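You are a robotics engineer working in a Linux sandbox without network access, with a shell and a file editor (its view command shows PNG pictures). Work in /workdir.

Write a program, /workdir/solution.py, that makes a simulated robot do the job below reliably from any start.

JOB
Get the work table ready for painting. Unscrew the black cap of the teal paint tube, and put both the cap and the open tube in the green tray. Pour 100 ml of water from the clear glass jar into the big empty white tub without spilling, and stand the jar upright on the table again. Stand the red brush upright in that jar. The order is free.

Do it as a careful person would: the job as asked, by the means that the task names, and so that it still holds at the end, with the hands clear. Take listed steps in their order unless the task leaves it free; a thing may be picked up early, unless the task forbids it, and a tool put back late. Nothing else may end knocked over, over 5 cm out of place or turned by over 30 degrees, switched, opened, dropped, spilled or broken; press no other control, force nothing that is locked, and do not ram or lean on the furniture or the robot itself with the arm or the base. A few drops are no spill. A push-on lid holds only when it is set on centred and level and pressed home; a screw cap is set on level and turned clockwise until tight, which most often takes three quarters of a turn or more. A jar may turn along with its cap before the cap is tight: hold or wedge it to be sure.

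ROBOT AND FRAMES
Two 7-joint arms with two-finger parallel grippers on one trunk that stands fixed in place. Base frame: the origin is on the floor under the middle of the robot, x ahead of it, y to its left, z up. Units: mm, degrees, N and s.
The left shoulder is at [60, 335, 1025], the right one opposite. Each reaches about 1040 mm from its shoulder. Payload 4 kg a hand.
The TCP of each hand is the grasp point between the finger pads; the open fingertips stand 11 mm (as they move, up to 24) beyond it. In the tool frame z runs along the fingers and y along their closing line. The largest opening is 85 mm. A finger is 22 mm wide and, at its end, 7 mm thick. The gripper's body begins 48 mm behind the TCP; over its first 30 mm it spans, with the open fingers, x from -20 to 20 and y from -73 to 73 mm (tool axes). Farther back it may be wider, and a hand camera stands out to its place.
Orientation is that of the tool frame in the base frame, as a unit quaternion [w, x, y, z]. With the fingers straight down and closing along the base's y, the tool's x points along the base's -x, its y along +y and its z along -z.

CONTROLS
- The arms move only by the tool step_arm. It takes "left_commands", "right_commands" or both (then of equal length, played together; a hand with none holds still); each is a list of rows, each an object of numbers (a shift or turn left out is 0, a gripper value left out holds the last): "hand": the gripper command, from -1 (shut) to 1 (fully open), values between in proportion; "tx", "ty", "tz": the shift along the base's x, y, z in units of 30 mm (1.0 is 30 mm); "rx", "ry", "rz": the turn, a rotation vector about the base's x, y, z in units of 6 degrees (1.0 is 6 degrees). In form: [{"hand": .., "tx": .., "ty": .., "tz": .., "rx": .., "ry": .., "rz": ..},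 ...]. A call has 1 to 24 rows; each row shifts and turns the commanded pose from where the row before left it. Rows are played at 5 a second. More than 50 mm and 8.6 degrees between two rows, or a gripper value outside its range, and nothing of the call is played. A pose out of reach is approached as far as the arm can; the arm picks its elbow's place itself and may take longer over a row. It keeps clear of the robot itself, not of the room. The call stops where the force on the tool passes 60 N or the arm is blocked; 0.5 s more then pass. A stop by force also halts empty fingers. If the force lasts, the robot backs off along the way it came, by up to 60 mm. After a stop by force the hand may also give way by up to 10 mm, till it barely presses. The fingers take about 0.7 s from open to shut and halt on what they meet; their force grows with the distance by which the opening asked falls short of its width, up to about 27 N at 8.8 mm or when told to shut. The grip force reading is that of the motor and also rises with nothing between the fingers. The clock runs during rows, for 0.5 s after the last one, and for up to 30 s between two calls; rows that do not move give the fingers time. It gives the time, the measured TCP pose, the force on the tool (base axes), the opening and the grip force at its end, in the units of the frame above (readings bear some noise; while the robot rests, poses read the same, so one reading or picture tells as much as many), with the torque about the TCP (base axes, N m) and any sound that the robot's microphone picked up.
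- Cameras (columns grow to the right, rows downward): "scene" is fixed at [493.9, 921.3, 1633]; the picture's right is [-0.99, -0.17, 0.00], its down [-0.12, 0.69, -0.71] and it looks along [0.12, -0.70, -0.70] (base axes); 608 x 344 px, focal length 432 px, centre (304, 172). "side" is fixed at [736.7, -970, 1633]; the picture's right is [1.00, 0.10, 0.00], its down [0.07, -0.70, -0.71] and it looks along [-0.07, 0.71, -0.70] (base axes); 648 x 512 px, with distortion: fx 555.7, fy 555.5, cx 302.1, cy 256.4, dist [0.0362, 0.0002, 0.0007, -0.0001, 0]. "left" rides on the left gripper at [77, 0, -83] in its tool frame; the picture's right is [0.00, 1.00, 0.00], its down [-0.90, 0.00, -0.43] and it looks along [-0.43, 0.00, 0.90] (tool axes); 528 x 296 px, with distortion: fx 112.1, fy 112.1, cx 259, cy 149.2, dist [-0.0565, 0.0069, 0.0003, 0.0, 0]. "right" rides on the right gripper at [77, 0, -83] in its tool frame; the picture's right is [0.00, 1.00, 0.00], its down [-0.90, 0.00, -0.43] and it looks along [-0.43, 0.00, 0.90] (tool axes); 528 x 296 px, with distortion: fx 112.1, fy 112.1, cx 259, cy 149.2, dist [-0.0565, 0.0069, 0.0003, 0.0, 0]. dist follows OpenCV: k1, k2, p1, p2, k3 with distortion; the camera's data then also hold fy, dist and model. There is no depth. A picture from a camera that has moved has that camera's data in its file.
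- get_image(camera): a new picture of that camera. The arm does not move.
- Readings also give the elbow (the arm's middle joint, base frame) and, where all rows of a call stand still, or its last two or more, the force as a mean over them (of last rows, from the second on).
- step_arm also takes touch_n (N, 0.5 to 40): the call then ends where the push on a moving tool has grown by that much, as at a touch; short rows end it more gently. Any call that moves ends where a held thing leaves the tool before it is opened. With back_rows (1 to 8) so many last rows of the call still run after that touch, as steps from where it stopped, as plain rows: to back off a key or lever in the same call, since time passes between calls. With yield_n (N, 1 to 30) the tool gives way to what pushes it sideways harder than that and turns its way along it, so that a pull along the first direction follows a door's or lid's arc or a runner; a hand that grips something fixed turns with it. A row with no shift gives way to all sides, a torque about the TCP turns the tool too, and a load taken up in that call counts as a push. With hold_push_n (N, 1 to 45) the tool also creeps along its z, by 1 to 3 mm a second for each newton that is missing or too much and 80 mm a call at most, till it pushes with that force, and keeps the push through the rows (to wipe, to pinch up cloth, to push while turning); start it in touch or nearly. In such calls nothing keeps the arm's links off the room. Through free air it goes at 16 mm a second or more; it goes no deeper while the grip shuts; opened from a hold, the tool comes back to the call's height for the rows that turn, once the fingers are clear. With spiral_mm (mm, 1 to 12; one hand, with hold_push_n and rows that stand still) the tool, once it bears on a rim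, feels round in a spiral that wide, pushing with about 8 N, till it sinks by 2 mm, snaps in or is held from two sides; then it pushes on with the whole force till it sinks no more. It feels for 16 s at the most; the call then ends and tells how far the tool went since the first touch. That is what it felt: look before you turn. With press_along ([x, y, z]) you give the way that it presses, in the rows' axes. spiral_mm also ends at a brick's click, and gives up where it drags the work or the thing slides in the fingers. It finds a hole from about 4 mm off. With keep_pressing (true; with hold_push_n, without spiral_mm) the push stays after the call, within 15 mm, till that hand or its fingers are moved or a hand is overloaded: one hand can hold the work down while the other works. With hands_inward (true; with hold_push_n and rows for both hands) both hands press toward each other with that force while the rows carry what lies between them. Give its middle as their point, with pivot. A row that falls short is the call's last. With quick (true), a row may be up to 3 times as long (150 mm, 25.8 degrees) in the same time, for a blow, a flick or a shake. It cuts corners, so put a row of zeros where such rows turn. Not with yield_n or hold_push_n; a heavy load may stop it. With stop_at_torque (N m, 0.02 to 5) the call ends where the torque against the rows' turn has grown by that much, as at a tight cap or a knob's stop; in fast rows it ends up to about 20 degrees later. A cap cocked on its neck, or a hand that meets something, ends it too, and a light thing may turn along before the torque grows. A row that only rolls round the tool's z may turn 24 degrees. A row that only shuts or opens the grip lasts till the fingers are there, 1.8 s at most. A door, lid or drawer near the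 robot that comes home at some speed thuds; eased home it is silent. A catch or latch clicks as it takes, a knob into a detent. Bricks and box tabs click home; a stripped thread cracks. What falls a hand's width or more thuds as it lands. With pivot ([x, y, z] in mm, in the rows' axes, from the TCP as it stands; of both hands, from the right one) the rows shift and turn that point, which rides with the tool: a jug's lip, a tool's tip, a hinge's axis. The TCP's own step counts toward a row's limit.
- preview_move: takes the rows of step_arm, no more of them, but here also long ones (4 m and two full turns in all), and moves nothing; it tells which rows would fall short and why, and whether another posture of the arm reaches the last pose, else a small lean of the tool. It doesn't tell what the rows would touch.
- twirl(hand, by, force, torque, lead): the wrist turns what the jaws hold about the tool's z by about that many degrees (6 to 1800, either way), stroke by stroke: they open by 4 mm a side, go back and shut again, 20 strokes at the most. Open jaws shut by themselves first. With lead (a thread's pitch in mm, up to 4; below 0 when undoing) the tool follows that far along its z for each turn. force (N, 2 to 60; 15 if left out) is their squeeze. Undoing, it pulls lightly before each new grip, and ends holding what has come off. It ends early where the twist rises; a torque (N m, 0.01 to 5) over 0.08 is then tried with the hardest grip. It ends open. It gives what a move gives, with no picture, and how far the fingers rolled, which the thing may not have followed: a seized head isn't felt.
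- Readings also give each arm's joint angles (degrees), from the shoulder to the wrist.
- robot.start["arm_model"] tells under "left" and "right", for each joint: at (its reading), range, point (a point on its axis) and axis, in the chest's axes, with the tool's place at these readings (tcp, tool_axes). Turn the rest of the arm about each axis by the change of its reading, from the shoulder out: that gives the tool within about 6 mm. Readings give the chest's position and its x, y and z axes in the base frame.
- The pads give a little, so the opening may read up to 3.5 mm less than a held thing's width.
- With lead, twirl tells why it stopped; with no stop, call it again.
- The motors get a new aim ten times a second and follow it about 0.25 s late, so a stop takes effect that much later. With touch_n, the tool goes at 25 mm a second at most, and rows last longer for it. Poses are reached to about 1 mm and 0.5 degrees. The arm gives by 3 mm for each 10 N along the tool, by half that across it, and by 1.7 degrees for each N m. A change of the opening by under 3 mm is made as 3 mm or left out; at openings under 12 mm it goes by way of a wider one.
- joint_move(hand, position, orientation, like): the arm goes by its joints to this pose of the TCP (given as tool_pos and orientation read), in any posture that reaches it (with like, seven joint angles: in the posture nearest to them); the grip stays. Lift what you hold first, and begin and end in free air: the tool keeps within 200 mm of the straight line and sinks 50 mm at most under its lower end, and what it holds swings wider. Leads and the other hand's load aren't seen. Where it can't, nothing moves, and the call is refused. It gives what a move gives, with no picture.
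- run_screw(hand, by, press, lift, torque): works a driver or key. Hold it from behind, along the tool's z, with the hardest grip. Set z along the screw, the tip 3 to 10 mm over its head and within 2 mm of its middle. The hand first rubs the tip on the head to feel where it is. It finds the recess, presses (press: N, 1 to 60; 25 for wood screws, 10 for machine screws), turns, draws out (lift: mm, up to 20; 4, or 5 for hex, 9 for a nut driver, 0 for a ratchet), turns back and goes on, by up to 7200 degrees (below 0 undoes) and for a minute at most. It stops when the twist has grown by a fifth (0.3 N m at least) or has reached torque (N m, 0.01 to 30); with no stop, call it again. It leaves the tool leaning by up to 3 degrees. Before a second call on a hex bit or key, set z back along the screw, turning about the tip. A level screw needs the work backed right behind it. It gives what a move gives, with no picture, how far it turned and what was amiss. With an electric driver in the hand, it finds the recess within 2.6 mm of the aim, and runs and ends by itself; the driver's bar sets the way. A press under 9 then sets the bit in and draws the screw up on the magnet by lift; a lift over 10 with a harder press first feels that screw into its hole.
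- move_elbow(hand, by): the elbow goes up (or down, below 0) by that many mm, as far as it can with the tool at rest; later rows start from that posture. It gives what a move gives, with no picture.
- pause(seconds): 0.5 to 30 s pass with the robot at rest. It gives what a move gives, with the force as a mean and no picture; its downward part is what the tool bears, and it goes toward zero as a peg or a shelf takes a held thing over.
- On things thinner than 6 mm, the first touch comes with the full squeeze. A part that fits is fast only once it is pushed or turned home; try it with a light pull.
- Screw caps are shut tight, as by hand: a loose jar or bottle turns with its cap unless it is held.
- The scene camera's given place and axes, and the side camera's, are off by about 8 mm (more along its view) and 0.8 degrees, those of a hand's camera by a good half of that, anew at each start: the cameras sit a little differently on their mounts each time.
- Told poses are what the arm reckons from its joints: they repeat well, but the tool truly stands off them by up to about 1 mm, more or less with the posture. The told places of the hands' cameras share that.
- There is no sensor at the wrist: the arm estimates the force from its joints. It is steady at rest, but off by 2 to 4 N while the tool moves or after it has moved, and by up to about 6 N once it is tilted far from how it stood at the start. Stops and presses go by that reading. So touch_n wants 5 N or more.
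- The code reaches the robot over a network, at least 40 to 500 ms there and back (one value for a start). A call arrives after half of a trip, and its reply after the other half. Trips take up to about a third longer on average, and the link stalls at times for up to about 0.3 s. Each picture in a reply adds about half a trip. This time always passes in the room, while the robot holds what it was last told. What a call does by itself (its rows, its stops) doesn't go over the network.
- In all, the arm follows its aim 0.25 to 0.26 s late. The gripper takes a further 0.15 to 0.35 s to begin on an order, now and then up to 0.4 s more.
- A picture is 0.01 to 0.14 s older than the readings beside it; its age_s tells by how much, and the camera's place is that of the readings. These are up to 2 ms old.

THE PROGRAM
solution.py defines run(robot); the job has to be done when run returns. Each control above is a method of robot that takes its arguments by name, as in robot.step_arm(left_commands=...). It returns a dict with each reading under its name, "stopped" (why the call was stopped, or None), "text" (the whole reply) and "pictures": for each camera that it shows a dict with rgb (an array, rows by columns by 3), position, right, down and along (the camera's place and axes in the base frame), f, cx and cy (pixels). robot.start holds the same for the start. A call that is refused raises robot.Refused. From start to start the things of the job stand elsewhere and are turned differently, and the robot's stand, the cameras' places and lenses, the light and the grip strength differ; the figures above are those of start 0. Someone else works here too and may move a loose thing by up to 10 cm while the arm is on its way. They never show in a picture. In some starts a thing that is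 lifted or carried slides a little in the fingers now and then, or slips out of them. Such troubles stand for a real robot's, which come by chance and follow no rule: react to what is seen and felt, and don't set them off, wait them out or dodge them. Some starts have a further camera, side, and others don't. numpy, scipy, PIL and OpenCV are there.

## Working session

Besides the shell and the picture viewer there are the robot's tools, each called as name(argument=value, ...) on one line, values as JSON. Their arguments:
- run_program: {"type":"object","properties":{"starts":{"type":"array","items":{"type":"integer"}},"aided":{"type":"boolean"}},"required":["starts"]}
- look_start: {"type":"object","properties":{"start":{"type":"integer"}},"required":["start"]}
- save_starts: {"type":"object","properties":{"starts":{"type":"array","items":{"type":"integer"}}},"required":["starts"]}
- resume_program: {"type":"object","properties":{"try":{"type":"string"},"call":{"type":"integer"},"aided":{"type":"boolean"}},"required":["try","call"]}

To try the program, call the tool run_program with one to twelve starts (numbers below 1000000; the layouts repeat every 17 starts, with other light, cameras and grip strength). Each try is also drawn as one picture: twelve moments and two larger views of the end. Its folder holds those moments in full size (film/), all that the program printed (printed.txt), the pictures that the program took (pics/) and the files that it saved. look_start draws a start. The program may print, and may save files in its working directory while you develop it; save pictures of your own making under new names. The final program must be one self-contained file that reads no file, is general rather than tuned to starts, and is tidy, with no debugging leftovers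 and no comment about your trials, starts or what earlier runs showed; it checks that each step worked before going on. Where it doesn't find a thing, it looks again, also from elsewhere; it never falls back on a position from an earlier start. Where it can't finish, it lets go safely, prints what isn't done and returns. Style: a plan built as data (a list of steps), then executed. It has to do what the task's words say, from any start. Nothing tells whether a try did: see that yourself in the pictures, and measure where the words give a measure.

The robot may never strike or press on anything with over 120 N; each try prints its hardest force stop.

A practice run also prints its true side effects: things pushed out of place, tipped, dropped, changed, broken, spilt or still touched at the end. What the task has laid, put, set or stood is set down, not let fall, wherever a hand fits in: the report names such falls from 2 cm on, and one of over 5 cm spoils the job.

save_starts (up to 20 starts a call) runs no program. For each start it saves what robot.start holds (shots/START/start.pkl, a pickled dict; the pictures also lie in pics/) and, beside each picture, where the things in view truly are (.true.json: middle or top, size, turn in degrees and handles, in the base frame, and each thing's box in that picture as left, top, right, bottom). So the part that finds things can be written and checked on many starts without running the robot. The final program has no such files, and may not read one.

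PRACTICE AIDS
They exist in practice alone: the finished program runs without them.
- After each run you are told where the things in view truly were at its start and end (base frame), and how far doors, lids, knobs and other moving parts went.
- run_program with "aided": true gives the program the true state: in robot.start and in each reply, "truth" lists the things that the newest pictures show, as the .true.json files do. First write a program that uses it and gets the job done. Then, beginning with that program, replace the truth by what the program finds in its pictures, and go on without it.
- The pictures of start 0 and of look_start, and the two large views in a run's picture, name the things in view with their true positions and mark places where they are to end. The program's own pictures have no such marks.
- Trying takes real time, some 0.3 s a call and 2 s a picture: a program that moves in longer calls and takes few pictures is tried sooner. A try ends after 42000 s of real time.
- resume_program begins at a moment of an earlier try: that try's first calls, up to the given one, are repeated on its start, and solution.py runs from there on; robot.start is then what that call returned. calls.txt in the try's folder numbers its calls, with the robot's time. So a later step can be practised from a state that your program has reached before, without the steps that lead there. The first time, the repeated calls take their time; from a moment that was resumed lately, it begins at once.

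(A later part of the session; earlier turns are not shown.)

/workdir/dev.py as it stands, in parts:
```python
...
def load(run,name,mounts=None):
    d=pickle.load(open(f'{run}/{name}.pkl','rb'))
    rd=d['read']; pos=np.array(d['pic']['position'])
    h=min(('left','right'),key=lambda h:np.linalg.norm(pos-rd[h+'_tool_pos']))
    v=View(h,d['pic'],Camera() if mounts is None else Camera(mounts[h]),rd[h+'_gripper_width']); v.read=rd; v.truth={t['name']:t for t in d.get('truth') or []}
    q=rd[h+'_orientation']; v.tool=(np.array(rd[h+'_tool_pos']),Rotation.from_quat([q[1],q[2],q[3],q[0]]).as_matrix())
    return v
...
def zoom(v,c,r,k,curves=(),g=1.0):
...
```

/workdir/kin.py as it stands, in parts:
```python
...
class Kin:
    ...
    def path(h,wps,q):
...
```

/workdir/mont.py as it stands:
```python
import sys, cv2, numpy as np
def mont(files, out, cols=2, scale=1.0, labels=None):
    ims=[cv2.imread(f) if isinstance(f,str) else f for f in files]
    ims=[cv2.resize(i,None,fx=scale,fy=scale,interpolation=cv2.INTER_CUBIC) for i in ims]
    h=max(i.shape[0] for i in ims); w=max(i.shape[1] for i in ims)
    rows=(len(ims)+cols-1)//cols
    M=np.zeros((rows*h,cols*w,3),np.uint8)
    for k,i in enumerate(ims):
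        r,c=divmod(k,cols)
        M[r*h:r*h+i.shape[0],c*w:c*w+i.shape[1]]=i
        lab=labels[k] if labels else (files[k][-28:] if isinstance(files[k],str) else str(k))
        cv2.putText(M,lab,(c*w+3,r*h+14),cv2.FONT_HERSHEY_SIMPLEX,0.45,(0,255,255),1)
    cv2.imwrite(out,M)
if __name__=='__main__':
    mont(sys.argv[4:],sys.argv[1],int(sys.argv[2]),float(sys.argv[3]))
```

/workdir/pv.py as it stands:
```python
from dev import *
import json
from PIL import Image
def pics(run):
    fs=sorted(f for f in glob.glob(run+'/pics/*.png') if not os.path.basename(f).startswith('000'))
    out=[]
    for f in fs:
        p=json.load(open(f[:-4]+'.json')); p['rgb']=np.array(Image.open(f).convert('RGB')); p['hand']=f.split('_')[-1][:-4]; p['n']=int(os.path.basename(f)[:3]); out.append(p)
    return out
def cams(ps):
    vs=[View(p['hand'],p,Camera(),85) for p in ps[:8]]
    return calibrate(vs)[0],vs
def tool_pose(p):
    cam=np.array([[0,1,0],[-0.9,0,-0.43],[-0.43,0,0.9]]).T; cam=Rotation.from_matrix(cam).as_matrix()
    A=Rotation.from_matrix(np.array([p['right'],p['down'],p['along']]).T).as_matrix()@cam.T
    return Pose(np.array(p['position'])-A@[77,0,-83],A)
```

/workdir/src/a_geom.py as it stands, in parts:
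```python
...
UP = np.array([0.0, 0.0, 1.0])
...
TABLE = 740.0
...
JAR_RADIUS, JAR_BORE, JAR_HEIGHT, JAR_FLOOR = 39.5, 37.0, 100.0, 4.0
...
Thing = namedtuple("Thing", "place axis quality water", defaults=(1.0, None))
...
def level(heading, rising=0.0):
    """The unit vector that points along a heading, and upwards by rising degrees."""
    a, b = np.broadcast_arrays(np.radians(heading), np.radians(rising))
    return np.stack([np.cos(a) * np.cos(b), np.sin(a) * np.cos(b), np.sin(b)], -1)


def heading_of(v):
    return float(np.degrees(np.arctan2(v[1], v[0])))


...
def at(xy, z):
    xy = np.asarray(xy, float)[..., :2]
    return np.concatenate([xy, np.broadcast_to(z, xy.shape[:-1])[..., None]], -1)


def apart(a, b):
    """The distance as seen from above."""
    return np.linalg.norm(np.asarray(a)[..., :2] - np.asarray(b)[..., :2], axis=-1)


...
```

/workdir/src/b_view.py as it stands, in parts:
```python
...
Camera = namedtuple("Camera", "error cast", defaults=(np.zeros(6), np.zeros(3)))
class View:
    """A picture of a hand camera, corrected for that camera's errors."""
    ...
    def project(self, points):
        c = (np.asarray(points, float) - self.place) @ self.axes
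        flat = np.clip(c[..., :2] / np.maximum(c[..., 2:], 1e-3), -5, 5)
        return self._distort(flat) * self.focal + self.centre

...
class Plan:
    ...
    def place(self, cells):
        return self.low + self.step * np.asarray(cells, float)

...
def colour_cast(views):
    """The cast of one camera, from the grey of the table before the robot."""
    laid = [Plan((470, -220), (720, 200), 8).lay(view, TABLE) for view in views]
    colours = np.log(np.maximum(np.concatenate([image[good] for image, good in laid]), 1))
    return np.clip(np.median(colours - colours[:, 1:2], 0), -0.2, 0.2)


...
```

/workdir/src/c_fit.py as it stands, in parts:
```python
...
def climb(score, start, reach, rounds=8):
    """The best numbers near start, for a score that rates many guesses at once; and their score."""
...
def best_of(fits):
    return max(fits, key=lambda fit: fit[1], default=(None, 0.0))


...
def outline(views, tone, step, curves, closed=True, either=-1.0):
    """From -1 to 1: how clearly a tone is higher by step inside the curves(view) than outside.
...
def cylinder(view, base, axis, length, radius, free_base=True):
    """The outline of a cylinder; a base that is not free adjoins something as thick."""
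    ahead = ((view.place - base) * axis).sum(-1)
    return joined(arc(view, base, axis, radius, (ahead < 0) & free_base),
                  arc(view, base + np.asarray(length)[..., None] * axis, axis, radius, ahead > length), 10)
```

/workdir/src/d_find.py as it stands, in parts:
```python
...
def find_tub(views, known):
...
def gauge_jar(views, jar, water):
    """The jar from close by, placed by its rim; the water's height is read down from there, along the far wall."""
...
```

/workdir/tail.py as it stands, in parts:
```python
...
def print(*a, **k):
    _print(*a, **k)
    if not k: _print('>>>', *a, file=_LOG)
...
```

```bash
cd /workdir && cat src/b_view.py src/c_fit.py
```

```text
# ---------------------------------------------------------------- pictures

# How a hand camera differs from what is told: the error of its mount (mm, degrees) and its colour cast.
Camera = namedtuple("Camera", "error cast", defaults=(np.zeros(6), np.zeros(3)))


class View:
    """A picture of a hand camera, corrected for that camera's errors."""

    def __init__(self, hand, picture, camera, opening):
        self.hand, self.opening = hand, opening
        self.rgb = np.asarray(picture["rgb"]).astype(np.float32)
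        self.told_place = np.array(picture["position"], float)
        self.told_axes = Rotation.from_matrix(
            np.array([picture["right"], picture["down"], picture["along"]], float).T).as_matrix()
        self.focal = np.array([picture["f"], picture.get("fy", picture["f"])], float)
        self.centre = np.array([picture["cx"], picture["cy"]], float) - 0.5
        self.dist = np.array(picture.get("dist", np.zeros(5)), float)
        self.mount(camera.error)
        self.balance(camera.cast)

    def mount(self, error):
        self.place = self.told_place + self.told_axes @ error[:3]
        self.axes = self.told_axes @ cv2.Rodrigues(np.radians(error[3:]))[0]

    def balance(self, cast):
        """Makes the pictures of the tones by which things are told apart; the table's grey is neutral in them."""
        r, g, b = np.moveaxis(np.log(cv2.GaussianBlur(self.rgb, (0, 0), 0.7) * np.exp(-cast, dtype=np.float32) + 8), -1, 0)
        self.tones = {"light": g, "dark": -g, "white": g + 0.7 * soft(g, 5.25, 5.56),
                      "green": g - r, "plain": r - g, "blue": b - r, "water": soft(b - r, 0.05, 0.22),
                      "red": np.maximum(r - g - 0.5 * np.maximum(g - b - 0.3, 0), 0),
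                      "teal": soft(g - r, 0.2, 1.2) * soft(g - b, 0.22, 0.1),
                      "tray": soft(g - r, 0.3, 0.8) * soft(g - b, 0.1, 0.2) * soft(g - b, 0.7, 0.5)}

    def _distort(self, p):
        k1, k2, p1, p2, k3 = self.dist
        x, y = p[..., 0], p[..., 1]
        r2 = x * x + y * y
        k = 1 + r2 * (k1 + r2 * (k2 + r2 * k3))
        return np.stack([x * k + 2 * p1 * x * y + p2 * (r2 + 2 * x * x),
                         y * k + p1 * (r2 + 2 * y * y) + 2 * p2 * x * y], -1)

    def project(self, points):
        c = (np.asarray(points, float) - self.place) @ self.axes
        flat = np.clip(c[..., :2] / np.maximum(c[..., 2:], 1e-3), -5, 5)
        return self._distort(flat) * self.focal + self.centre

    def bearings(self, pixels):
        """Unit vectors towards pixels, in the camera's own axes."""
        seen = (np.asarray(pixels, float) - self.centre) / self.focal
        p = seen.copy()
        for _ in range(25):
            p += 0.7 * (seen - self._distort(p))
        return unit(np.concatenate([p, np.ones_like(p[..., :1])], -1))

    def shows(self, pixels):
        """Whether pixels lie in the picture and clear of the camera's own gripper."""
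        h, w = self.rgb.shape[:2]
        inside = (pixels[..., 0] > 2) & (pixels[..., 0] < w - 3) & (pixels[..., 1] > 2) & (pixels[..., 1] < h - 3)
        x, y = np.moveaxis((pixels - self.centre) / self.focal, -1, 0)
        pad = 0.0042 * self.opening
        return inside & (y < np.interp(np.abs(x), [pad - 0.04, pad, pad + 0.2, 1.0, 1.9], [0.65, 0.1, 0.1, 0.42, 1.35]))

    def sample(self, pixels, tone=None):
        image = self.tones.get(tone, self.rgb)
        flat = np.asarray(pixels, np.float32).reshape(-1, 2)
        padded = np.zeros((-(-len(flat) // 1024) * 1024, 2), np.float32)
        padded[:len(flat)] = flat
        values = cv2.remap(image, padded.reshape(-1, 1024, 2), None, cv2.INTER_CUBIC, borderMode=cv2.BORDER_REPLICATE)
        return values.reshape(len(padded), -1)[:len(flat)].reshape(pixels.shape[:-1] + image.shape[2:])


class Plan:
    """A grid on the table; pictures are laid on it as seen from above."""

    def __init__(self, low, high, step):
        self.low, self.step = np.array(low, float), step
        self.xy = np.stack(np.meshgrid(np.arange(low[0], high[0], step), np.arange(low[1], high[1], step)), -1)

    def points(self, z):
        return np.concatenate([self.xy, np.full_like(self.xy[..., :1], z)], -1)

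    def place(self, cells):
        return self.low + self.step * np.asarray(cells, float)

    def lay(self, view, z, tone=None, steepest=70.0):
        """The picture on the plane at height z, and the cells that it shows well."""
        points = self.points(z)
        pixels = view.project(points)
        steep = unit(view.place - points)[..., 2] > np.cos(np.radians(steepest))
        return view.sample(pixels, tone), view.shows(pixels) & steep

    def blend(self, views, z, tone):
        """A tone on the plane at height z, as the mean of the views that show it."""
        images, good = map(np.array, zip(*[self.lay(view, z, tone) for view in views]))
        return ((images * good).sum(0) / np.maximum(good.sum(0), 1)).astype(np.float32)

    def offsets(self, reach):
        steps = np.arange(-(reach // self.step), reach // self.step + 1) * self.step
        return np.stack(np.meshgrid(steps, steps), -1).astype(np.float32)

    def mean(self, image, inner, outer):
        """The mean of an image over a ring round each cell."""
        distance = np.linalg.norm(self.offsets(outer), axis=-1)
        kernel = ((distance >= inner) & (distance <= outer)).astype(np.float32)
        return cv2.filter2D(image, -1, kernel / kernel.sum())

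    def discs(self, views, z, tone, step, radius):
        """For each cell, how clearly the views agree on a disc round it in which a tone is higher by step."""
        slopes = count = 0
        for view in views:
            image, good = self.lay(view, z, tone)
            slope = np.stack(np.gradient(image)[::-1], -1)
            size = np.linalg.norm(slope, axis=-1) + 1e-6
            slopes, count = slopes + slope * (good * np.tanh(3 * size / step) / size)[..., None], count + good
        slopes = (slopes / np.maximum(count, 0.4 * len(views))[..., None]).astype(np.float32)
        offsets = self.offsets(radius + 2 * self.step)
        weights = np.exp(-((np.linalg.norm(offsets, axis=-1) - radius) / self.step) ** 2)
        kernel = -offsets * (weights / weights.sum() / radius)[..., None]
        return sum(cv2.filter2D(slopes[..., k], -1, kernel[..., k]) for k in (0, 1))

    def peaks(self, image, count, spacing):
        """The places of the highest maxima."""
        image, places = image.copy(), []
        for _ in range(count):
            places.append(self.xy.reshape(-1, 2)[image.argmax()])
            image[apart(self.xy, places[-1]) < spacing] = -np.inf
        return places


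def peak(values, k):
    """The place of a maximum between samples."""
    a, b, c = values[k - 1], values[k], values[k + 1]
    return k + 0.5 * (a - c) / min(a - 2 * b + c, -1e-9)


def matches(views):
    """Spots on the table that two views share: (view, view, pixel, pixel)."""
    plan, half, reach = Plan((330, -620), (1150, 620), 2.5), 7, 14
    laid = []
    for view in views:
        image, good = plan.lay(view, TABLE + 15, steepest=58.0)
        image = cv2.GaussianBlur(image, (0, 0), 0.8)
        laid.append((image, cv2.erode(good.astype(np.uint8), np.ones((2 * half + 1,) * 2), borderValue=0)))
    found = []
    for i, (first, good_first) in enumerate(laid):
        grey = np.sqrt(np.maximum(first.mean(2), 1))
        corners = cv2.goodFeaturesToTrack(grey, 160, 0.002, 6, mask=good_first, blockSize=7)
        for x, y in ([] if corners is None else corners[:, 0].astype(int)):
            patch = first[y - half:y + half + 1, x - half:x + half + 1]
            x0, y0 = max(x - half - reach, 0), max(y - half - reach, 0)
            for j, (second, good_second) in enumerate(laid):
                if j == i or not good_second[y, x]:
                    continue
                score = cv2.matchTemplate(second[y0:y + half + reach + 1, x0:x + half + reach + 1], patch,
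                                          cv2.TM_CCOEFF_NORMED)
                v, u = np.unravel_index(score.argmax(), score.shape)
                if score[v, u] < 0.85 or not (0 < u < score.shape[1] - 1 and 0 < v < score.shape[0] - 1):
                    continue
                other = (x0 + half + peak(score[v], u), y0 + half + peak(score[:, u], v))
                found.append((i, j, views[i].project(at(plan.place((x, y)), TABLE + 15)),
                              views[j].project(at(plan.place(other), TABLE + 15))))
    return found


def mount_errors(views):
    """How the hand cameras really sit on their mounts: rays to the same spot have to meet, most on the table."""
    found = matches(views)
    errors, usual = np.zeros(12), np.tile([4, 4, 8, 0.5, 0.5, 0.5], 2)
    if len(found) < 100:
        return errors.reshape(2, 6), 0
    index = np.array([m[:2] for m in found])
    bearings = np.array([m[2:] for m in found])
    bearings = np.concatenate([bearings, bearings[..., :1]], -1)
    for n, view in enumerate(views):
        bearings[index == n] = view.bearings(bearings[index == n][:, :2])

    def meeting(errors):
        """Per match: by how many pixels the rays miss, the height at which they meet, and its pixels per mm."""
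        for view in views:
            view.mount(errors.reshape(2, 6)[HANDS.index(view.hand)])
        places = np.array([v.place for v in views])[index]
        a, b = np.einsum("nkij,nkj->kni", np.array([v.axes for v in views])[index], bearings)
        base, normal = places[:, 1] - places[:, 0], np.cross(a, b)
        spread = np.hypot(np.linalg.norm(np.cross(base, a), axis=1), np.linalg.norm(np.cross(base, b), axis=1))
        sine = np.linalg.norm(normal, axis=1) + 1e-6
        height = places[:, 0, 2] + a[:, 2] * (np.cross(base, b) * normal).sum(1) / sine ** 2
        focal = views[0].focal[0]
        return -focal * (base * normal).sum(1) / spread, height, focal * sine / 450

    def residuals(errors, on_table):
        miss, height, gain = meeting(errors)
        return np.r_[miss, ((height - TABLE) * gain)[on_table], 0.3 * errors / usual]

    on_table = np.zeros(len(found), bool)
    for scale, band in ((1.5, 0), (0.5, 7), (0.3, 4), (0.25, 3), (0.25, 0)):
        errors = least_squares(residuals, errors, loss="cauchy", f_scale=scale, x_scale=usual, args=(on_table,)).x
        miss, height, gain = meeting(errors)
        on_table = (np.abs(height - TABLE) < band) & (np.abs(miss) < 0.6) & (gain > 0.06)
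    return errors.reshape(2, 6), int((np.abs(miss) < 0.5).sum())


def colour_cast(views):
    """The cast of one camera, from the grey of the table before the robot."""
    laid = [Plan((470, -220), (720, 200), 8).lay(view, TABLE) for view in views]
    colours = np.log(np.maximum(np.concatenate([image[good] for image, good in laid]), 1))
    return np.clip(np.median(colours - colours[:, 1:2], 0), -0.2, 0.2)


def calibrate(views):
    """Corrects the views; gives each hand's camera and the number of matches that agree with them."""
    errors, agreeing = mount_errors(views)
    cameras = {hand: Camera(error, colour_cast([view for view in views if view.hand == hand]))
               for hand, error in zip(HANDS, errors)}
    for view in views:
        view.balance(cameras[view.hand].cast)
    return cameras, agreeing


# ---------------------------------------------------------------- fitting outlines

def climb(score, start, reach, rounds=8):
    """The best numbers near start, for a score that rates many guesses at once; and their score."""
    best, reach = np.array(start, float), np.array(reach, float)
    counts = np.where(reach == 0, 1, 5 if np.count_nonzero(reach) < 4 else 3)
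    grid = np.stack(np.meshgrid(*[np.linspace(-1, 1, n) for n in counts]), -1).reshape(-1, len(best))
    for _ in range(rounds):
        guesses = best + grid * reach
        scores = score(guesses)
        best, reach = guesses[scores.argmax()], reach * (0.55 if counts.max() == 5 else 0.7)
    return best, float(scores.max())


def best_of(fits):
    return max(fits, key=lambda fit: fit[1], default=(None, 0.0))


def evidence(views, measure, needed=0.8):
    """The mean of measure(view) -> (values, pixels) over the points that the views show; less where too few do."""
    total = count = 0.0
    for view in views:
        values, pixels = measure(view)
        shown = view.shows(pixels)
        total, count = total + (values * shown).sum(-1), count + shown.sum(-1)
    return total / np.maximum(count, max(needed, len(views) / 3) * shown.shape[-1])


def outline(views, tone, step, curves, closed=True, either=-1.0):
    """From -1 to 1: how clearly a tone is higher by step inside the curves(view) than outside.

    Where it is lower instead, that counts by the share either."""
    def measure(view):
        pixels = view.project(curves(view))
        along = np.roll(pixels, -1, -2) - np.roll(pixels, 1, -2) if closed else np.gradient(pixels, axis=-2)
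        out = 1.3 * unit(along[..., ::-1] * [1, -1] + 1e-9)
        out *= np.sign((out * (pixels - pixels.mean(-2, keepdims=True))).sum((-1, -2), keepdims=True))
        rise = np.tanh((view.sample(pixels - out, tone) - view.sample(pixels + out, tone)) / step)
        return np.where(rise > 0, rise, -either * rise), pixels
    return evidence(views, measure)


def filling(views, tone, points):
    """The mean of a tone at points."""
    def measure(view):
        pixels = view.project(points)
        return view.sample(pixels, tone), pixels
    return evidence(views, measure)


def redder(view, points, axis):
    """How much redder than their surroundings the points of a thin rod are."""
    across = unit(np.cross(axis[..., None, :], view.place - points))
    red = [view.sample(view.project(points + offset * across), "red") for offset in (-12, -2, 2, 12)]
    around = np.maximum(red[0], red[3])
    return (np.tanh((red[1] - around) / 0.6) + np.tanh((red[2] - around) / 0.6)) / 2, view.project(points)


def line(start, end, count):
    return start[..., None, :] + (end - start)[..., None, :] * np.linspace(0, 1, count)[:, None]


def arc(view, centre, axis, radius, far=False):
    """The part of a ring round an axis that faces a camera, or else the rest of it."""
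    side = unit(np.cross(axis, view.place - centre) + 1e-9)
    near = np.cross(side, axis)
    edge = np.arccos(np.minimum(radius / np.maximum(((view.place - centre) * near).sum(-1), 1e-3), 0.95))
    angles = (np.where(far, np.pi - edge, edge)[..., None] * np.linspace(-1, 1, 11))[..., None]
    near = near * np.where(far, -1.0, 1.0)[..., None]
    return centre[..., None, :] + radius * (np.cos(angles) * near[..., None, :] + np.sin(angles) * side[..., None, :])


def joined(a, b, count):
    """The closed curve that two curves make with straight lines between their ends."""
    return np.concatenate([a, line(a[..., -1, :], b[..., -1, :], count)[..., 1:-1, :],
                           b[..., ::-1, :], line(b[..., 0, :], a[..., 0, :], count)[..., 1:-1, :]], -2)


def cylinder(view, base, axis, length, radius, free_base=True):
    """The outline of a cylinder; a base that is not free adjoins something as thick."""
    ahead = ((view.place - base) * axis).sum(-1)
    return joined(arc(view, base, axis, radius, (ahead < 0) & free_base),
                  arc(view, base + np.asarray(length)[..., None] * axis, axis, radius, ahead > length), 10)
```

```bash
cd /workdir && cat > g22.py <<'E'
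from pv import *
import pickle
T={158:((553,78),(589,79)),159:((571,166),(595,166)),160:((408,55),(443,52)),161:((450,69),(485,69)),162:((461,20),(496,21)),163:((510,12),(547,13)),164:((534,36),(547,36)),165:((482,45),(519,48)),166:((443,-92),(479,-92)),167:((447,158),(484,158)),168:((491,35),(527,36)),169:((552,233),(588,233))}
out=[]
for s,(a,b) in T.items():
    ps=pics(f'runs/022_start{s}'); cs,_=cams(ps)
    R=[p for p in ps if p['hand']=='right']
    near=[]
    for p in R:
        tp=tool_pose(p)
        if abs(tp.place[2]-798)<9 and abs(tp.axes[2,2]+0.34)<0.12: near.append((p,tp))
    # pairs: the last two pictures before each gap
    groups=[];cur=[]
    for p,tp in near:
        if cur and p['n']-cur[-1][0]['n']>3: groups.append(cur);cur=[]
        cur.append((p,tp))
    groups.append(cur)
    for k,g in enumerate(groups):
        g=g[-2:]; xy=a if k==0 else b
        out.append(dict(s=s,k=k,pics=[p for p,_ in g],cam=tuple(cs['right']),xy=xy))
        vs=[View('right',p,cs['right'],85) for p,_ in g]
        w=64.3 if k==0 else 41
        j=Thing(at(np.array(xy,float),TABLE),UP)
        r=[gauge_jar(v,j,w) for v in (vs,vs[:1],vs[1:])]
        print(s,k,[p['n'] for p,_ in g],' | '.join('None' if x is None else '%.1f q%.2f d%s'%(x.water,x.quality,(x.place[:2]-xy).round(1)) for x in r))
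pickle.dump(out,open('g22.pk','wb'))
ps=pics('runs/022_start160'); cs,_=cams(ps)
for p in ps:
    if p['n'] in (81,120,121,139): 
        t=find_tub([View(p['hand'],p,cs[p['hand']],85)],Thing(np.array([459.,390,740]),UP)); print('tub',p['n'],None if t is None else t.place.round())
    if p['n'] in (104,114,80): print('hand',p['n'],tool_pose(p).place.round())
E
timeout 550 python3 g22.py
```

```text
Traceback (most recent call last):
  File "/workdir/g22.py", line 24, in <module>
    r=[gauge_jar(v,j,w) for v in (vs,vs[:1],vs[1:])]
       ~~~~~~~~~^^^^^^^
  File "<string>", line 567, in gauge_jar
IndexError: list index out of range
```

```bash
cd /workdir && python3 - <<'E'
from pv import *
ps=pics('runs/022_start158')
for p in ps[20:]:
    tp=tool_pose(p); print(p['n'],p['hand'],tp.place.round(),tp.axes[2,2].round(2))
E
```

```text
68 right [514.  -3. 879.] -0.34
70 right [525.  24. 820.] -0.35
72 right [538.  49. 809.] -0.35
75 right [550.  74. 799.] -0.34
80 right [ 547.  396. 1022.] -0.34
81 left [ 381.  620. 1120.] -0.77
91 right [586.  74. 799.] -0.34
93 right [575.  50. 810.] -0.34
97 left [ 805.  113. 1006.] -0.64
98 right [ 589. -135.  961.] -0.34
100 left [853.  88. 930.] -0.64
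101 right [ 589. -135.  961.] -0.34
107 right [ 589. -135.  961.] -0.34
114 left [590. 154. 998.] -0.61
115 right [ 589. -135.  961.] -0.34
117 left [480. 155. 998.] -0.61
```

```bash
cd /workdir && sed -i 's/abs(tp.place\[2\]-798)<9/abs(tp.place[2]-804)<11/' g22.py && timeout 550 python3 g22.py
```

```text
158 0 [72, 75] 62.0 q0.46 d[0.4 0.7] | 62.0 q0.38 d[-0.3  0.8] | 62.0 q0.55 d[0.8 0.4]
158 1 [91, 93] 39.1 q0.41 d[-0.1  1. ] | 38.9 q0.49 d[-0.1  1.1] | 39.6 q0.35 d[-0.1 -0.2]
159 0 [71, 74] 61.9 q0.50 d[0.1 0.2] | 61.6 q0.43 d[-0.2  0.6] | 61.8 q0.56 d[0.1 0.2]
159 1 [90, 92] 38.9 q0.47 d[-0.1  0.9] | 39.2 q0.53 d[-0.6  1.3] | 38.9 q0.41 d[-0.1  0.3]
160 0 [72, 75] 64.3 q0.37 d[-0.4 -0.7] | 64.4 q0.37 d[-0.1 -0.3] | 61.2 q0.26 d[0.2 5.5]
160 1 [91, 93] 43.8 q0.37 d[0.5 3.3] | 40.5 q0.34 d[0.9 7.6] | 43.8 q0.39 d[0.9 3.4]
160 2 [102, 104] 43.8 q0.35 d[1.  2.9] | 43.7 q0.37 d[1.  2.8] | 41.1 q0.43 d[0.8 7.2]
160 3 [114, 116] 41.2 q0.40 d[0.3 3.6] | 41.0 q0.43 d[0.4 3.7] | 41.6 q0.35 d[0.2 3.5]
161 0 [74, 77] 62.4 q0.44 d[-1.  -1.7] | 63.1 q0.41 d[-1.7 -3.9] | 62.4 q0.51 d[-1.1 -1.6]
161 1 [93, 95] 39.4 q0.43 d[-0.4 -1.5] | 39.2 q0.48 d[-0.1 -1.7] | 39.6 q0.39 d[-1.1 -1.5]
162 0 [74, 77] 62.6 q0.41 d[-2.1 -2.3] | 62.4 q0.35 d[-3.1 -4.4] | 62.2 q0.51 d[-1.8 -2.3]
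162 1 [93, 95] 39.7 q0.43 d[-2.2 -2.6] | 39.3 q0.53 d[-2.3 -2.7] | 42.3 q0.36 d[-2.5 -6. ]
163 0 [73, 76] 62.1 q0.46 d[ 1.2 -0.6] | 61.0 q0.38 d[ 0.8 -0.7] | 62.0 q0.54 d[ 1.1 -0.6]
163 1 [92, 94] 38.3 q0.44 d[ 1.5 -0.8] | 38.2 q0.50 d[ 1.5 -0.7] | 38.3 q0.40 d[ 1.3 -0.8]
164 0 [73, 76] 61.9 q0.37 d[-0.5 -1.6] | 62.1 q0.31 d[-1.2 -2.7] | 61.9 q0.45 d[-0.5 -1.4]
164 1 [92, 94] 38.1 q0.38 d[-0.6 -1.7] | 38.2 q0.43 d[-0.5 -1.6] | 38.5 q0.35 d[-1.3 -2.5]
165 0 [73, 76] 62.2 q0.44 d[-0.4 -1.1] | 62.0 q0.41 d[-1.1 -2.8] | 61.8 q0.52 d[-0. -1.]
165 1 [92, 94] 36.8 q0.48 d[-0.3 -1.1] | 36.7 q0.52 d[-0.1 -1. ] | 37.3 q0.44 d[-0.5 -1.6]
166 0 [71, 74] 62.2 q0.45 d[ 0.8 -0.1] | 62.6 q0.39 d[0.9 0. ] | 62.0 q0.51 d[ 0.7 -0.2]
166 1 [90, 92] 39.4 q0.44 d[1.4 0.1] | 38.5 q0.50 d[1.4 0.1] | 41.0 q0.39 d[-0.3 -3.2]
167 0 [71, 74] 62.5 q0.50 d[0.4 1.8] | 63.3 q0.44 d[-0.2 -1.2] | 62.0 q0.58 d[0.8 1.6]
167 1 [90, 92] 38.4 q0.43 d[0.9 2.1] | 38.0 q0.52 d[1.1 2.1] | 41.1 q0.37 d[ 0.  -1.6]
168 0 [71, 74] 61.9 q0.43 d[0.6 1.4] | 61.8 q0.36 d[0.4 1.6] | 62.1 q0.49 d[0.7 1.4]
168 1 [90, 92] 38.8 q0.40 d[1.4 0.7] | 38.7 q0.44 d[1.4 0.7] | 39.0 q0.36 d[1.6 0.7]
169 0 [74, 76] 62.1 q0.45 d[0.4 1.1] | 61.6 q0.40 d[0.5 0.3] | 62.2 q0.54 d[0.3 1.3]
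169 1 [92, 94] 38.1 q0.31 d[1.1 0.8] | 38.0 q0.36 d[0.9 1. ] | 38.2 q0.29 d[-0.1 -0.2]
hand 80 [ 489.  356. 1022.]
tub 81 [460. 376. 740.]
hand 104 [443.  55. 800.]
hand 114 [442.  50. 799.]
tub 120 None
tub 121 [458. 407. 740.]
tub 139 None
```

```bash
cd /workdir && sed -n 20,40p dev.py && cat > g23.py <<'E'
from pv import *
G=pickle.load(open('g22.pk','rb')); ims=[]
for s,k,i in ((160,0,1),(160,1,1),(158,0,1),(167,1,1)):
    g=[g for g in G if g['s']==s and g['k']==k][0]
    v=View('right',g['pics'][i],Camera(*g['cam']),85)
    c=v.project(at(np.array(g['xy'],float),TABLE+75))
    ims.append(zoom(v,c,(52,48),6))
cv2.imwrite('v/g23.png',np.vstack([np.hstack(ims[:2]),np.hstack(ims[2:])]))
E
python3 g23.py
```

```text
        for p in np.reshape(px,(-1,2)):
            q=(p-[x-rx,y-ry]+0.5)*k-0.5
            if np.isfinite(q).all() and abs(q).max()<5000: cv2.circle(im,(int(round(q[0])),int(round(q[1]))),1,cols[n%5],-1)
    return im
def survey_views(run):
    m=pickle.load(open(run+'/mounts.pk','rb'))
    return [load(run,'p%03d'%n,m) for n in (2,3,5,6,8,9,11,12)]
def truths(views):
    T={}
    for v in views: T.update(v.truth)
    return T
```

View /workdir/v/g23.png

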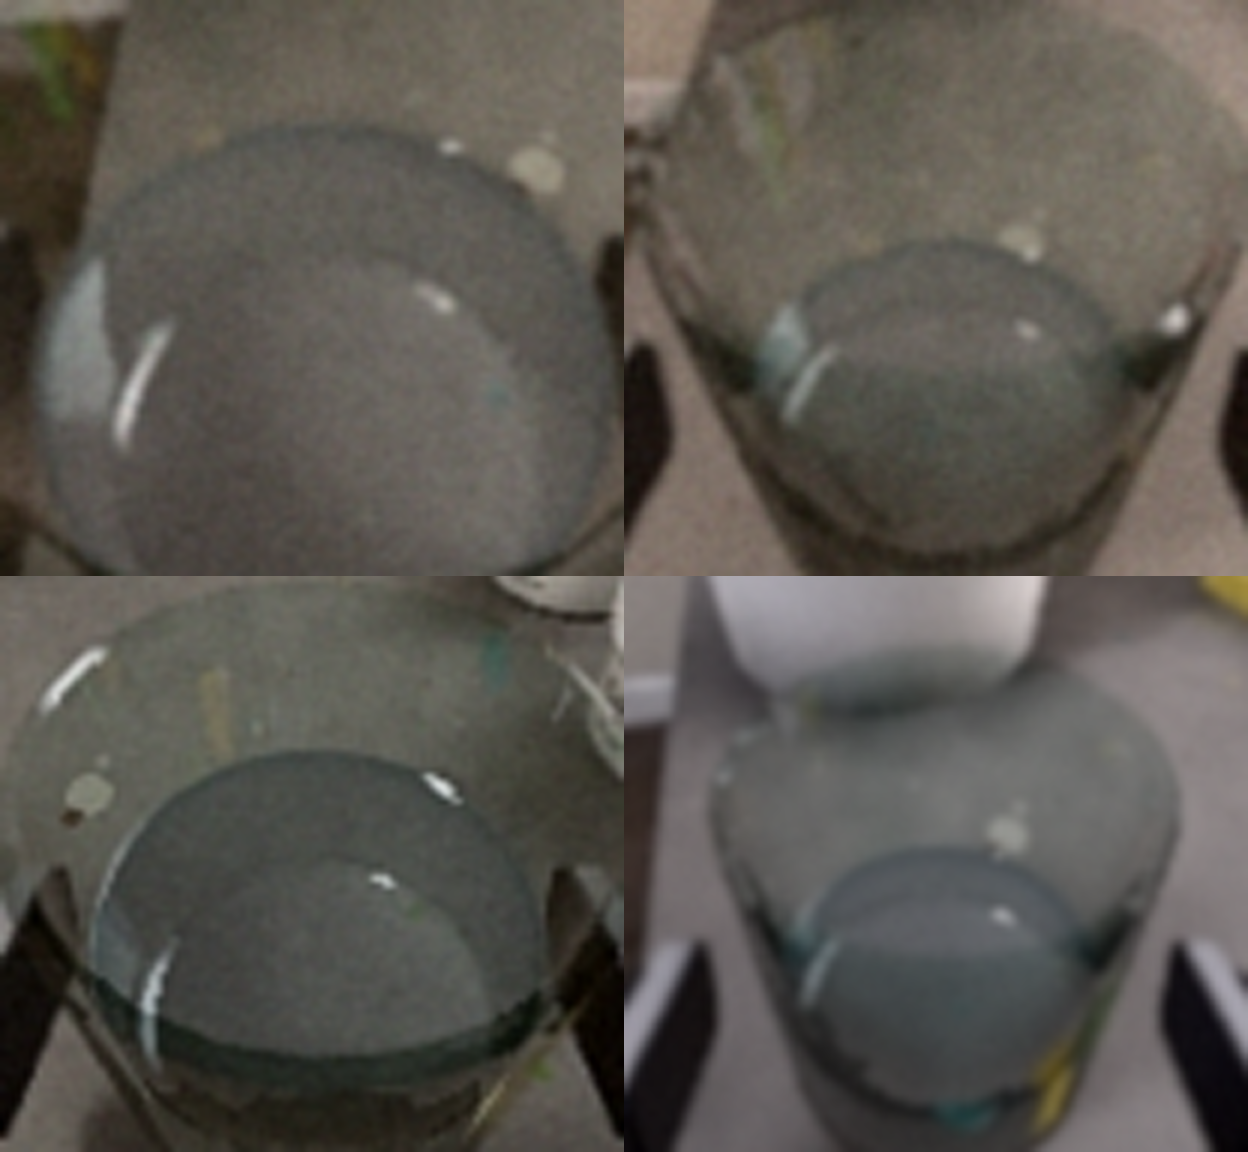

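```bash
cd /workdir && cat > g24.py <<'E'
from pv import *
G=pickle.load(open('g22.pk','rb'))
for g in G: g['run']='022_%d'%g['s']; g['full']=g['k']==0
for run in sorted(glob.glob('runs/01[3-8]_*')):
    if not os.path.exists(run+'/mounts.pk'): continue
    ds=[]
    for f in sorted(glob.glob(run+'/p[0-9]*.pkl')):
        d=pickle.load(open(f,'rb')); d['n']=int(f[-7:-4]); ds.append(d)
    if len(ds)<9: continue
    m=pickle.load(open(run+'/mounts.pk','rb'))
    sv=[View('right',d['pic'],Camera(m['right']),85) for d in ds[:8] if np.linalg.norm(np.array(d['pic']['position'])-d['read']['right_tool_pos'])<130]
    cam=(m['right'],colour_cast(sv))
    gs=[d for d in ds if 'gauge' in d['who']]
    wet=run[5:8] in ('014','015')
    for k in range(len(gs)//2):
        a,b=gs[2*k:2*k+2]
        if b['n']-a['n']>3: break
        if run[5:8]=='013' and k>0: break
        G.append(dict(run=run[5:8]+'_'+run.split('start')[1],k=k,full=(k==0 or not wet),pics=[a['pic'],b['pic']],cam=cam,xy=tuple(a['things']['jar'][0][:2])))
pickle.dump(G,open('g24.pk','wb'))
import collections; print(collections.Counter((g['run'][:3],g['full']) for g in G))
print(sorted(round(g['pics'][0]['f']) for g in G if g['k']==0))
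E
timeout 550 python3 g24.py
cat > g25.py <<'E'
from pv import *
G=pickle.load(open('g24.pk','rb'))
for name,k in (('022_160',0),('022_160',1),('022_167',1),('022_158',0)):
    g=[g for g in G if g['run']==name and g['k']==k][0]
    views=[View('right',p,Camera(*g['cam']),85) for p in g['pics']]
    jar=at(np.array(g['xy'],float),TABLE); heading=heading_of(jar-views[0].place)
    def edge(tone, step, middles, radius, headings, either=-1.0):
        points = middles[:, None] + radius * level(heading + headings)
        return outline(views, tone, step, lambda view: points, closed=False, either=either)
    far=lambda m:edge("green",0.08,m,JAR_RADIUS,np.linspace(-100,100,48)); near=lambda m:edge("light",0.5,m,JAR_BORE,np.linspace(140,220,24))
    F=np.array([level(heading),level(heading+90),UP]); print(name,k,'f',round(views[0].focal[0]))
    for by in range(-6,9,2):
        top0=jar+100*UP+by*F[0]
        gq,q=climb(lambda x:(far(top0+x@F)+.5*near(top0+x@F))/1.5,[0,0,0],[0,3,4]); top=top0+gq@F
        hs=np.arange(30,75,.1); S=top+np.outer(hs-100,UP); w=np.linspace(-70,70,48); w2=np.linspace(-110,110,64)
        sc=(edge("blue",.12,S,JAR_BORE,w)+edge("dark",.25,S,JAR_BORE,w,.5))/2; s2=(edge("blue",.12,S,JAR_BORE,w2)+edge("dark",.25,S,JAR_BORE,w2,.5))/2
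        print('  by %d z%.1f rim %.2f far %.2f near %.2f | level %.1f %.2f wide %.1f %.2f'%(by,gq[2],q,far(top[None])[0],near(top[None])[0],hs[sc.argmax()],sc.max(),hs[s2.argmax()],s2.max()))
E
python3 g25.py
```

```text
Counter({('018', True): 29, ('014', False): 24, ('016', True): 24, ('022', False): 14, ('022', True): 12, ('014', True): 12, ('015', True): 12, ('015', False): 12})
[112, 112, 112, 112, 112, 112, 112, 112, 112, 112, 112, 112, 112, 112, 112, 112, 112, 112, 112, 112, 112, 112, 112, 112, 112, 112, 112, 112, 112, 112, 112, 112, 112, 112, 112, 112, 112, 112, 112, 112, 112, 112, 112, 112, 112, 112, 112, 112, 112, 112, 112, 112, 112, 112, 112, 112, 112, 112]
022_160 0 f 112
  by -6 z4.9 rim 0.25 far 0.28 near 0.20 | level 66.5 0.28 wide 66.3 0.32
  by -4 z4.3 rim 0.23 far 0.23 near 0.23 | level 64.9 0.37 wide 64.5 0.37
  by -2 z2.5 rim 0.32 far 0.35 near 0.28 | level 64.4 0.41 wide 64.0 0.41
  by 0 z1.1 rim 0.36 far 0.36 near 0.36 | level 64.1 0.42 wide 64.0 0.44
  by 2 z0.6 rim 0.31 far 0.32 near 0.30 | level 62.8 0.37 wide 62.8 0.39
  by 4 z-0.2 rim 0.31 far 0.38 near 0.16 | level 61.9 0.40 wide 62.0 0.45
  by 6 z-1.1 rim 0.25 far 0.36 near 0.03 | level 61.0 0.40 wide 61.1 0.44
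  by 8 z-2.4 rim 0.25 far 0.37 near 0.00 | level 60.6 0.38 wide 60.5 0.40
022_160 1 f 112
  by -6 z7.0 rim 0.19 far 0.25 near 0.06 | level 50.6 0.32 wide 50.5 0.33
  by -4 z5.2 rim 0.20 far 0.30 near -0.00 | level 48.8 0.37 wide 49.1 0.35
  by -2 z4.9 rim 0.23 far 0.30 near 0.09 | level 47.1 0.37 wide 47.0 0.35
  by 0 z3.4 rim 0.25 far 0.28 near 0.18 | level 46.0 0.39 wide 45.9 0.37
  by 2 z2.3 rim 0.34 far 0.36 near 0.29 | level 44.3 0.48 wide 44.1 0.45
  by 4 z1.0 rim 0.36 far 0.40 near 0.29 | level 43.6 0.48 wide 43.7 0.47
  by 6 z0.3 rim 0.33 far 0.40 near 0.17 | level 42.3 0.48 wide 42.5 0.46
  by 8 z-0.4 rim 0.33 far 0.39 near 0.22 | level 40.9 0.47 wide 41.3 0.45
022_167 1 f 112
  by -6 z3.9 rim 0.28 far 0.37 near 0.11 | level 43.8 0.50 wide 43.3 0.46
  by -4 z2.8 rim 0.29 far 0.40 near 0.08 | level 42.2 0.53 wide 42.0 0.49
  by -2 z1.2 rim 0.29 far 0.41 near 0.05 | level 41.3 0.53 wide 41.1 0.52
  by 0 z1.4 rim 0.32 far 0.37 near 0.21 | level 39.2 0.50 wide 39.1 0.50
  by 2 z-0.6 rim 0.43 far 0.42 near 0.46 | level 38.3 0.54 wide 38.6 0.53
  by 4 z-2.4 rim 0.35 far 0.40 near 0.24 | level 37.9 0.53 wide 38.2 0.50
  by 6 z-2.7 rim 0.29 far 0.40 near 0.05 | level 35.8 0.53 wide 36.9 0.48
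  by 8 z-3.7 rim 0.27 far 0.38 near 0.06 | level 34.8 0.52 wide 35.9 0.45
022_158 0 f 112
  by -6 z4.7 rim 0.26 far 0.37 near 0.03 | level 64.3 0.53 wide 63.8 0.48
  by -4 z3.2 rim 0.33 far 0.40 near 0.20 | level 63.8 0.55 wide 63.6 0.54
  by -2 z2.5 rim 0.32 far 0.40 near 0.16 | level 62.6 0.54 wide 62.6 0.54
  by 0 z1.7 rim 0.43 far 0.41 near 0.47 | level 61.8 0.59 wide 61.7 0.58
  by 2 z-0.5 rim 0.39 far 0.40 near 0.39 | level 62.2 0.58 wide 62.0 0.57
  by 4 z-2.3 rim 0.29 far 0.33 near 0.21 | level 61.6 0.49 wide 61.6 0.45
  by 6 z-2.3 rim 0.27 far 0.39 near 0.04 | level 59.6 0.53 wide 59.7 0.47
  by 8 z-3.4 rim 0.27 far 0.39 near 0.04 | level 58.9 0.51 wide 58.9 0.43
```

```bash
cd /workdir && for s in 160 158 167; do python3 - <<E
import json
from PIL import Image
import glob
f=sorted(glob.glob('runs/022_start$s/pics/07[45]_right.json'))[0]
d=json.load(open(f)); print($s,Image.open(f[:-5]+'.png').size,{k:v for k,v in d.items()})
E
done; python3 - <<'E'
from pv import *
G=pickle.load(open('g22.pk','rb')); ims=[]
for s in (160,158):
    g=[g for g in G if g['s']==s and g['k']==0][0]
    print(s,np.round(g['cam'][0],2),g['xy']); ims.append(g['pics'][1]['rgb'][...,::-1])
cv2.imwrite('v/g23.png',np.hstack(ims))
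E
```

```text
160 (528, 296) {'position': [401.7, 5.8, 899.7], 'right': [0.9944, -0.1048, -0.0052], 'down': [-0.0781, -0.706, -0.7038], 'along': [0.0701, 0.7004, -0.7104], 'f': 112.1, 'cx': 259.0, 'cy': 149.2, 'fy': 112.1, 'dist': [-0.0565, 0.0069, 0.0003, 0.0, 0], 'model': 'radial', 'age_s': 0.043}
158 (528, 296) {'position': [526.6, 27.4, 899.3], 'right': [0.8974, -0.4411, -0.0007], 'down': [-0.3138, -0.6373, -0.7039], 'along': [0.31, 0.6319, -0.7103], 'f': 112.1, 'cx': 259.0, 'cy': 149.2, 'fy': 112.1, 'dist': [-0.0565, 0.0069, 0.0003, 0.0, 0], 'model': 'radial', 'age_s': 0.023}
167 (528, 296) {'position': [437.3, 106.5, 899.1], 'right': [0.9795, -0.2015, 0.0004], 'down': [-0.1431, -0.697, -0.7027], 'along': [0.1419, 0.6882, -0.7115], 'f': 112.1, 'cx': 259.0, 'cy': 149.2, 'fy': 112.1, 'dist': [-0.0565, 0.0069, 0.0003, 0.0, 0], 'model': 'radial', 'age_s': 0.03}
160 [ 2.54  4.82 19.44  0.08 -0.63 -0.6 ] (408, 55)
158 [-0.55 -1.21 -1.75  0.1   0.01 -0.  ] (553, 78)
```

View /workdir/v/g23.png

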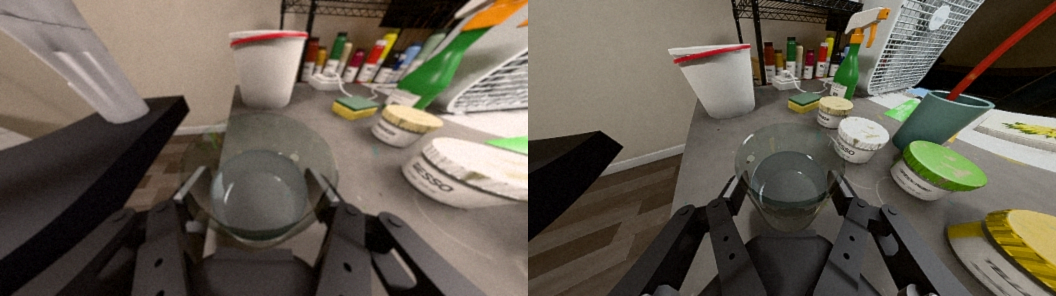

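```bash
cd /workdir && cat > g26.py <<'E'
from pv import *
G=pickle.load(open('g24.pk','rb'))
VS=[[View('right',p,Camera(*g['cam']),85) for p in g['pics']] for g in G]
def gauge(views,jar,water,wo=0,wf=0,ws=0,wi=.5,fs=.15,eo=1.0,starts=(-5,0,5)):
    heading=heading_of(jar-views[0].place)
    def edge(tone, step, middles, radius, headings, either=-1.0):
        points = middles[:, None] + radius * level(heading + headings)
        return outline(views, tone, step, lambda view: points, closed=False, either=either)
    near=np.linspace(140,220,24); fw=np.linspace(-70,70,48)
    def rim(g):
        s=edge("green",0.08,g,JAR_RADIUS,np.linspace(-100,100,48))+wi*edge("light",0.5,g,JAR_BORE,near)
        if wo: s=s+wo*edge("light",0.5,g,JAR_RADIUS,near,eo)
        if wf: s=s+wf*edge("light",fs,g-(JAR_HEIGHT-JAR_FLOOR)*UP,JAR_BORE,fw)
        if ws: s=s+ws*outline(views,"dark",0.25,lambda view:cylinder(view,g-JAR_HEIGHT*UP,UP,JAR_HEIGHT,JAR_RADIUS))
        return s
    top=at(jar,TABLE+JAR_HEIGHT)
    top,c=best_of(climb(rim,top+by*level(heading),[3,3,2]) for by in starts)
    hs=np.arange(15,JAR_HEIGHT-8,.1); S=top+np.outer(hs-JAR_HEIGHT,UP)
    sc=(edge("blue",.12,S,JAR_BORE,fw)+edge("dark",.25,S,JAR_BORE,fw,.5))/2
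    return hs[(sc-.003*abs(hs-water)).argmax()]
def ev(name,f=gauge,**k):
    R=[]
    for g,vs in zip(G,VS):
        jar=at(np.array(g['xy'],float),TABLE); vs=sorted(vs,key=lambda v:-apart(v.place,jar))
        R.append([f(v,jar,62 if g['full'] else 39,**k) for v in (vs,vs[:1],vs[1:])])
    R=np.array(R); full=np.array([g['full'] for g in G]); a=R[full]; b=R[~full]; m=np.median(a,0)
    s160=[round(r[0],1) for g,r in zip(G,R) if g['run']=='022_160']
    print(name,k,'med',m.round(1),'sd',a.std(0).round(2),'n>1.2',(abs(a-m)>1.2).sum(0),'max',abs(a[:,0]-m[0]).max().round(1),'| after far-near %.1f sd %.2f n>1.5 %d'%(np.median(b[:,1]-b[:,2]),(b[:,1]-b[:,2]).std(),(abs(b[:,1]-b[:,2])>1.5).sum()),'160',*s160,flush=True)
    return R
if __name__=='__main__':
    R=ev('base'); print([(g['run'],g['k'],round(float(r[0]),1)) for g,r in zip(G,R) if g['full'] and abs(r[0]-62)>1])
    ev('outer',wo=.5); ev('outer-',wo=.3,eo=-1.0); ev('floor',wf=.5); ev('floor',wf=1); ev('side',ws=1); ev('all',wo=.3,wf=.5,ws=.5)
E
timeout 570 python3 g26.py
```

```text
base {} med [62.  62.1 62. ] sd [0.53 1.06 0.34] n>1.2 [ 3 23  0] max 2.4 | after far-near 0.6 sd 1.11 n>1.5 13 160 64.3 43.7 43.8 41.0
[('022_160', 0, 64.3), ('016_119', 0, 63.6), ('016_119', 1, 64.4), ('016_121', 0, 63.1)]
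outer {'wo': 0.5} med [62. 62. 62.] sd [0.47 0.83 0.4 ] n>1.2 [ 3 14  1] max 2.2 | after far-near 0.5 sd 0.88 n>1.5 5 160 64.2 44.3 41.0 41.3
outer- {'wo': 0.3, 'eo': -1.0} med [62.  62.  61.8] sd [0.43 0.69 0.39] n>1.2 [ 2 10  1] max 2.2 | after far-near 0.6 sd 0.74 n>1.5 4 160 62.4 41.0 41.1 41.0
floor {'wf': 0.5} med [62.  62.1 62. ] sd [0.5  2.   0.33] n>1.2 [ 3 26  0] max 2.4 | after far-near -6.1 sd 4.61 n>1.5 41 160 64.3 43.7 43.7 41.0
floor {'wf': 1} med [62. 62. 62.] sd [3.54 3.68 3.55] n>1.2 [12 39 12] max 13.1 | after far-near -2.0 sd 9.91 n>1.5 35 160 64.3 43.7 42.0 36.6
side {'ws': 1} med [61.9 62.  61.9] sd [0.47 0.7  0.33] n>1.2 [3 8 0] max 2.1 | after far-near 0.3 sd 0.67 n>1.5 3 160 62.2 41.0 40.6 40.6
all {'wo': 0.3, 'wf': 0.5, 'ws': 0.5} med [62. 62. 62.] sd [0.38 0.64 0.29] n>1.2 [1 6 0] max 1.9 | after far-near 0.5 sd 1.38 n>1.5 6 160 62.4 41.1 40.9 40.9
```

```bash
cd /workdir && cat > g27.py <<'E'
from g26 import *
import sys
if sys.argv[1]=='a':
    for k in (dict(wo=.3,eo=-1.,ws=1),dict(wo=.5,eo=-1.,ws=1),dict(wo=.3,eo=-1.,ws=2),dict(wo=.3,eo=0.,ws=1)): R=ev('x',**k); print('   ',[(g['run'],g['k'],round(float(r[0]),1)) for g,r in zip(G,R) if g['full'] and abs(r[0]-62)>.9])
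else:
    for k in (dict(wo=.3,eo=-1.,ws=1,starts=(-6,-3,0,3,6)),dict(wo=.5,eo=-.5,ws=1.5,starts=(-6,-3,0,3,6)),dict(wo=.3,eo=-1.,ws=1,wi=.8,starts=(-6,-3,0,3,6))): R=ev('x',**k); print('   ',[(g['run'],g['k'],round(float(r[0]),1)) for g,r in zip(G,R) if g['full'] and abs(r[0]-62)>.9])
E
(OMP_NUM_THREADS=1 timeout 570 python3 g27.py a > /tmp/ga.txt &) ; OMP_NUM_THREADS=1 timeout 570 python3 g27.py b; sleep 3; cat /tmp/ga.txt
```

```text
bash:  2589 Killed                     OMP_NUM_THREADS=1 timeout 570 python3 g27.py b
```

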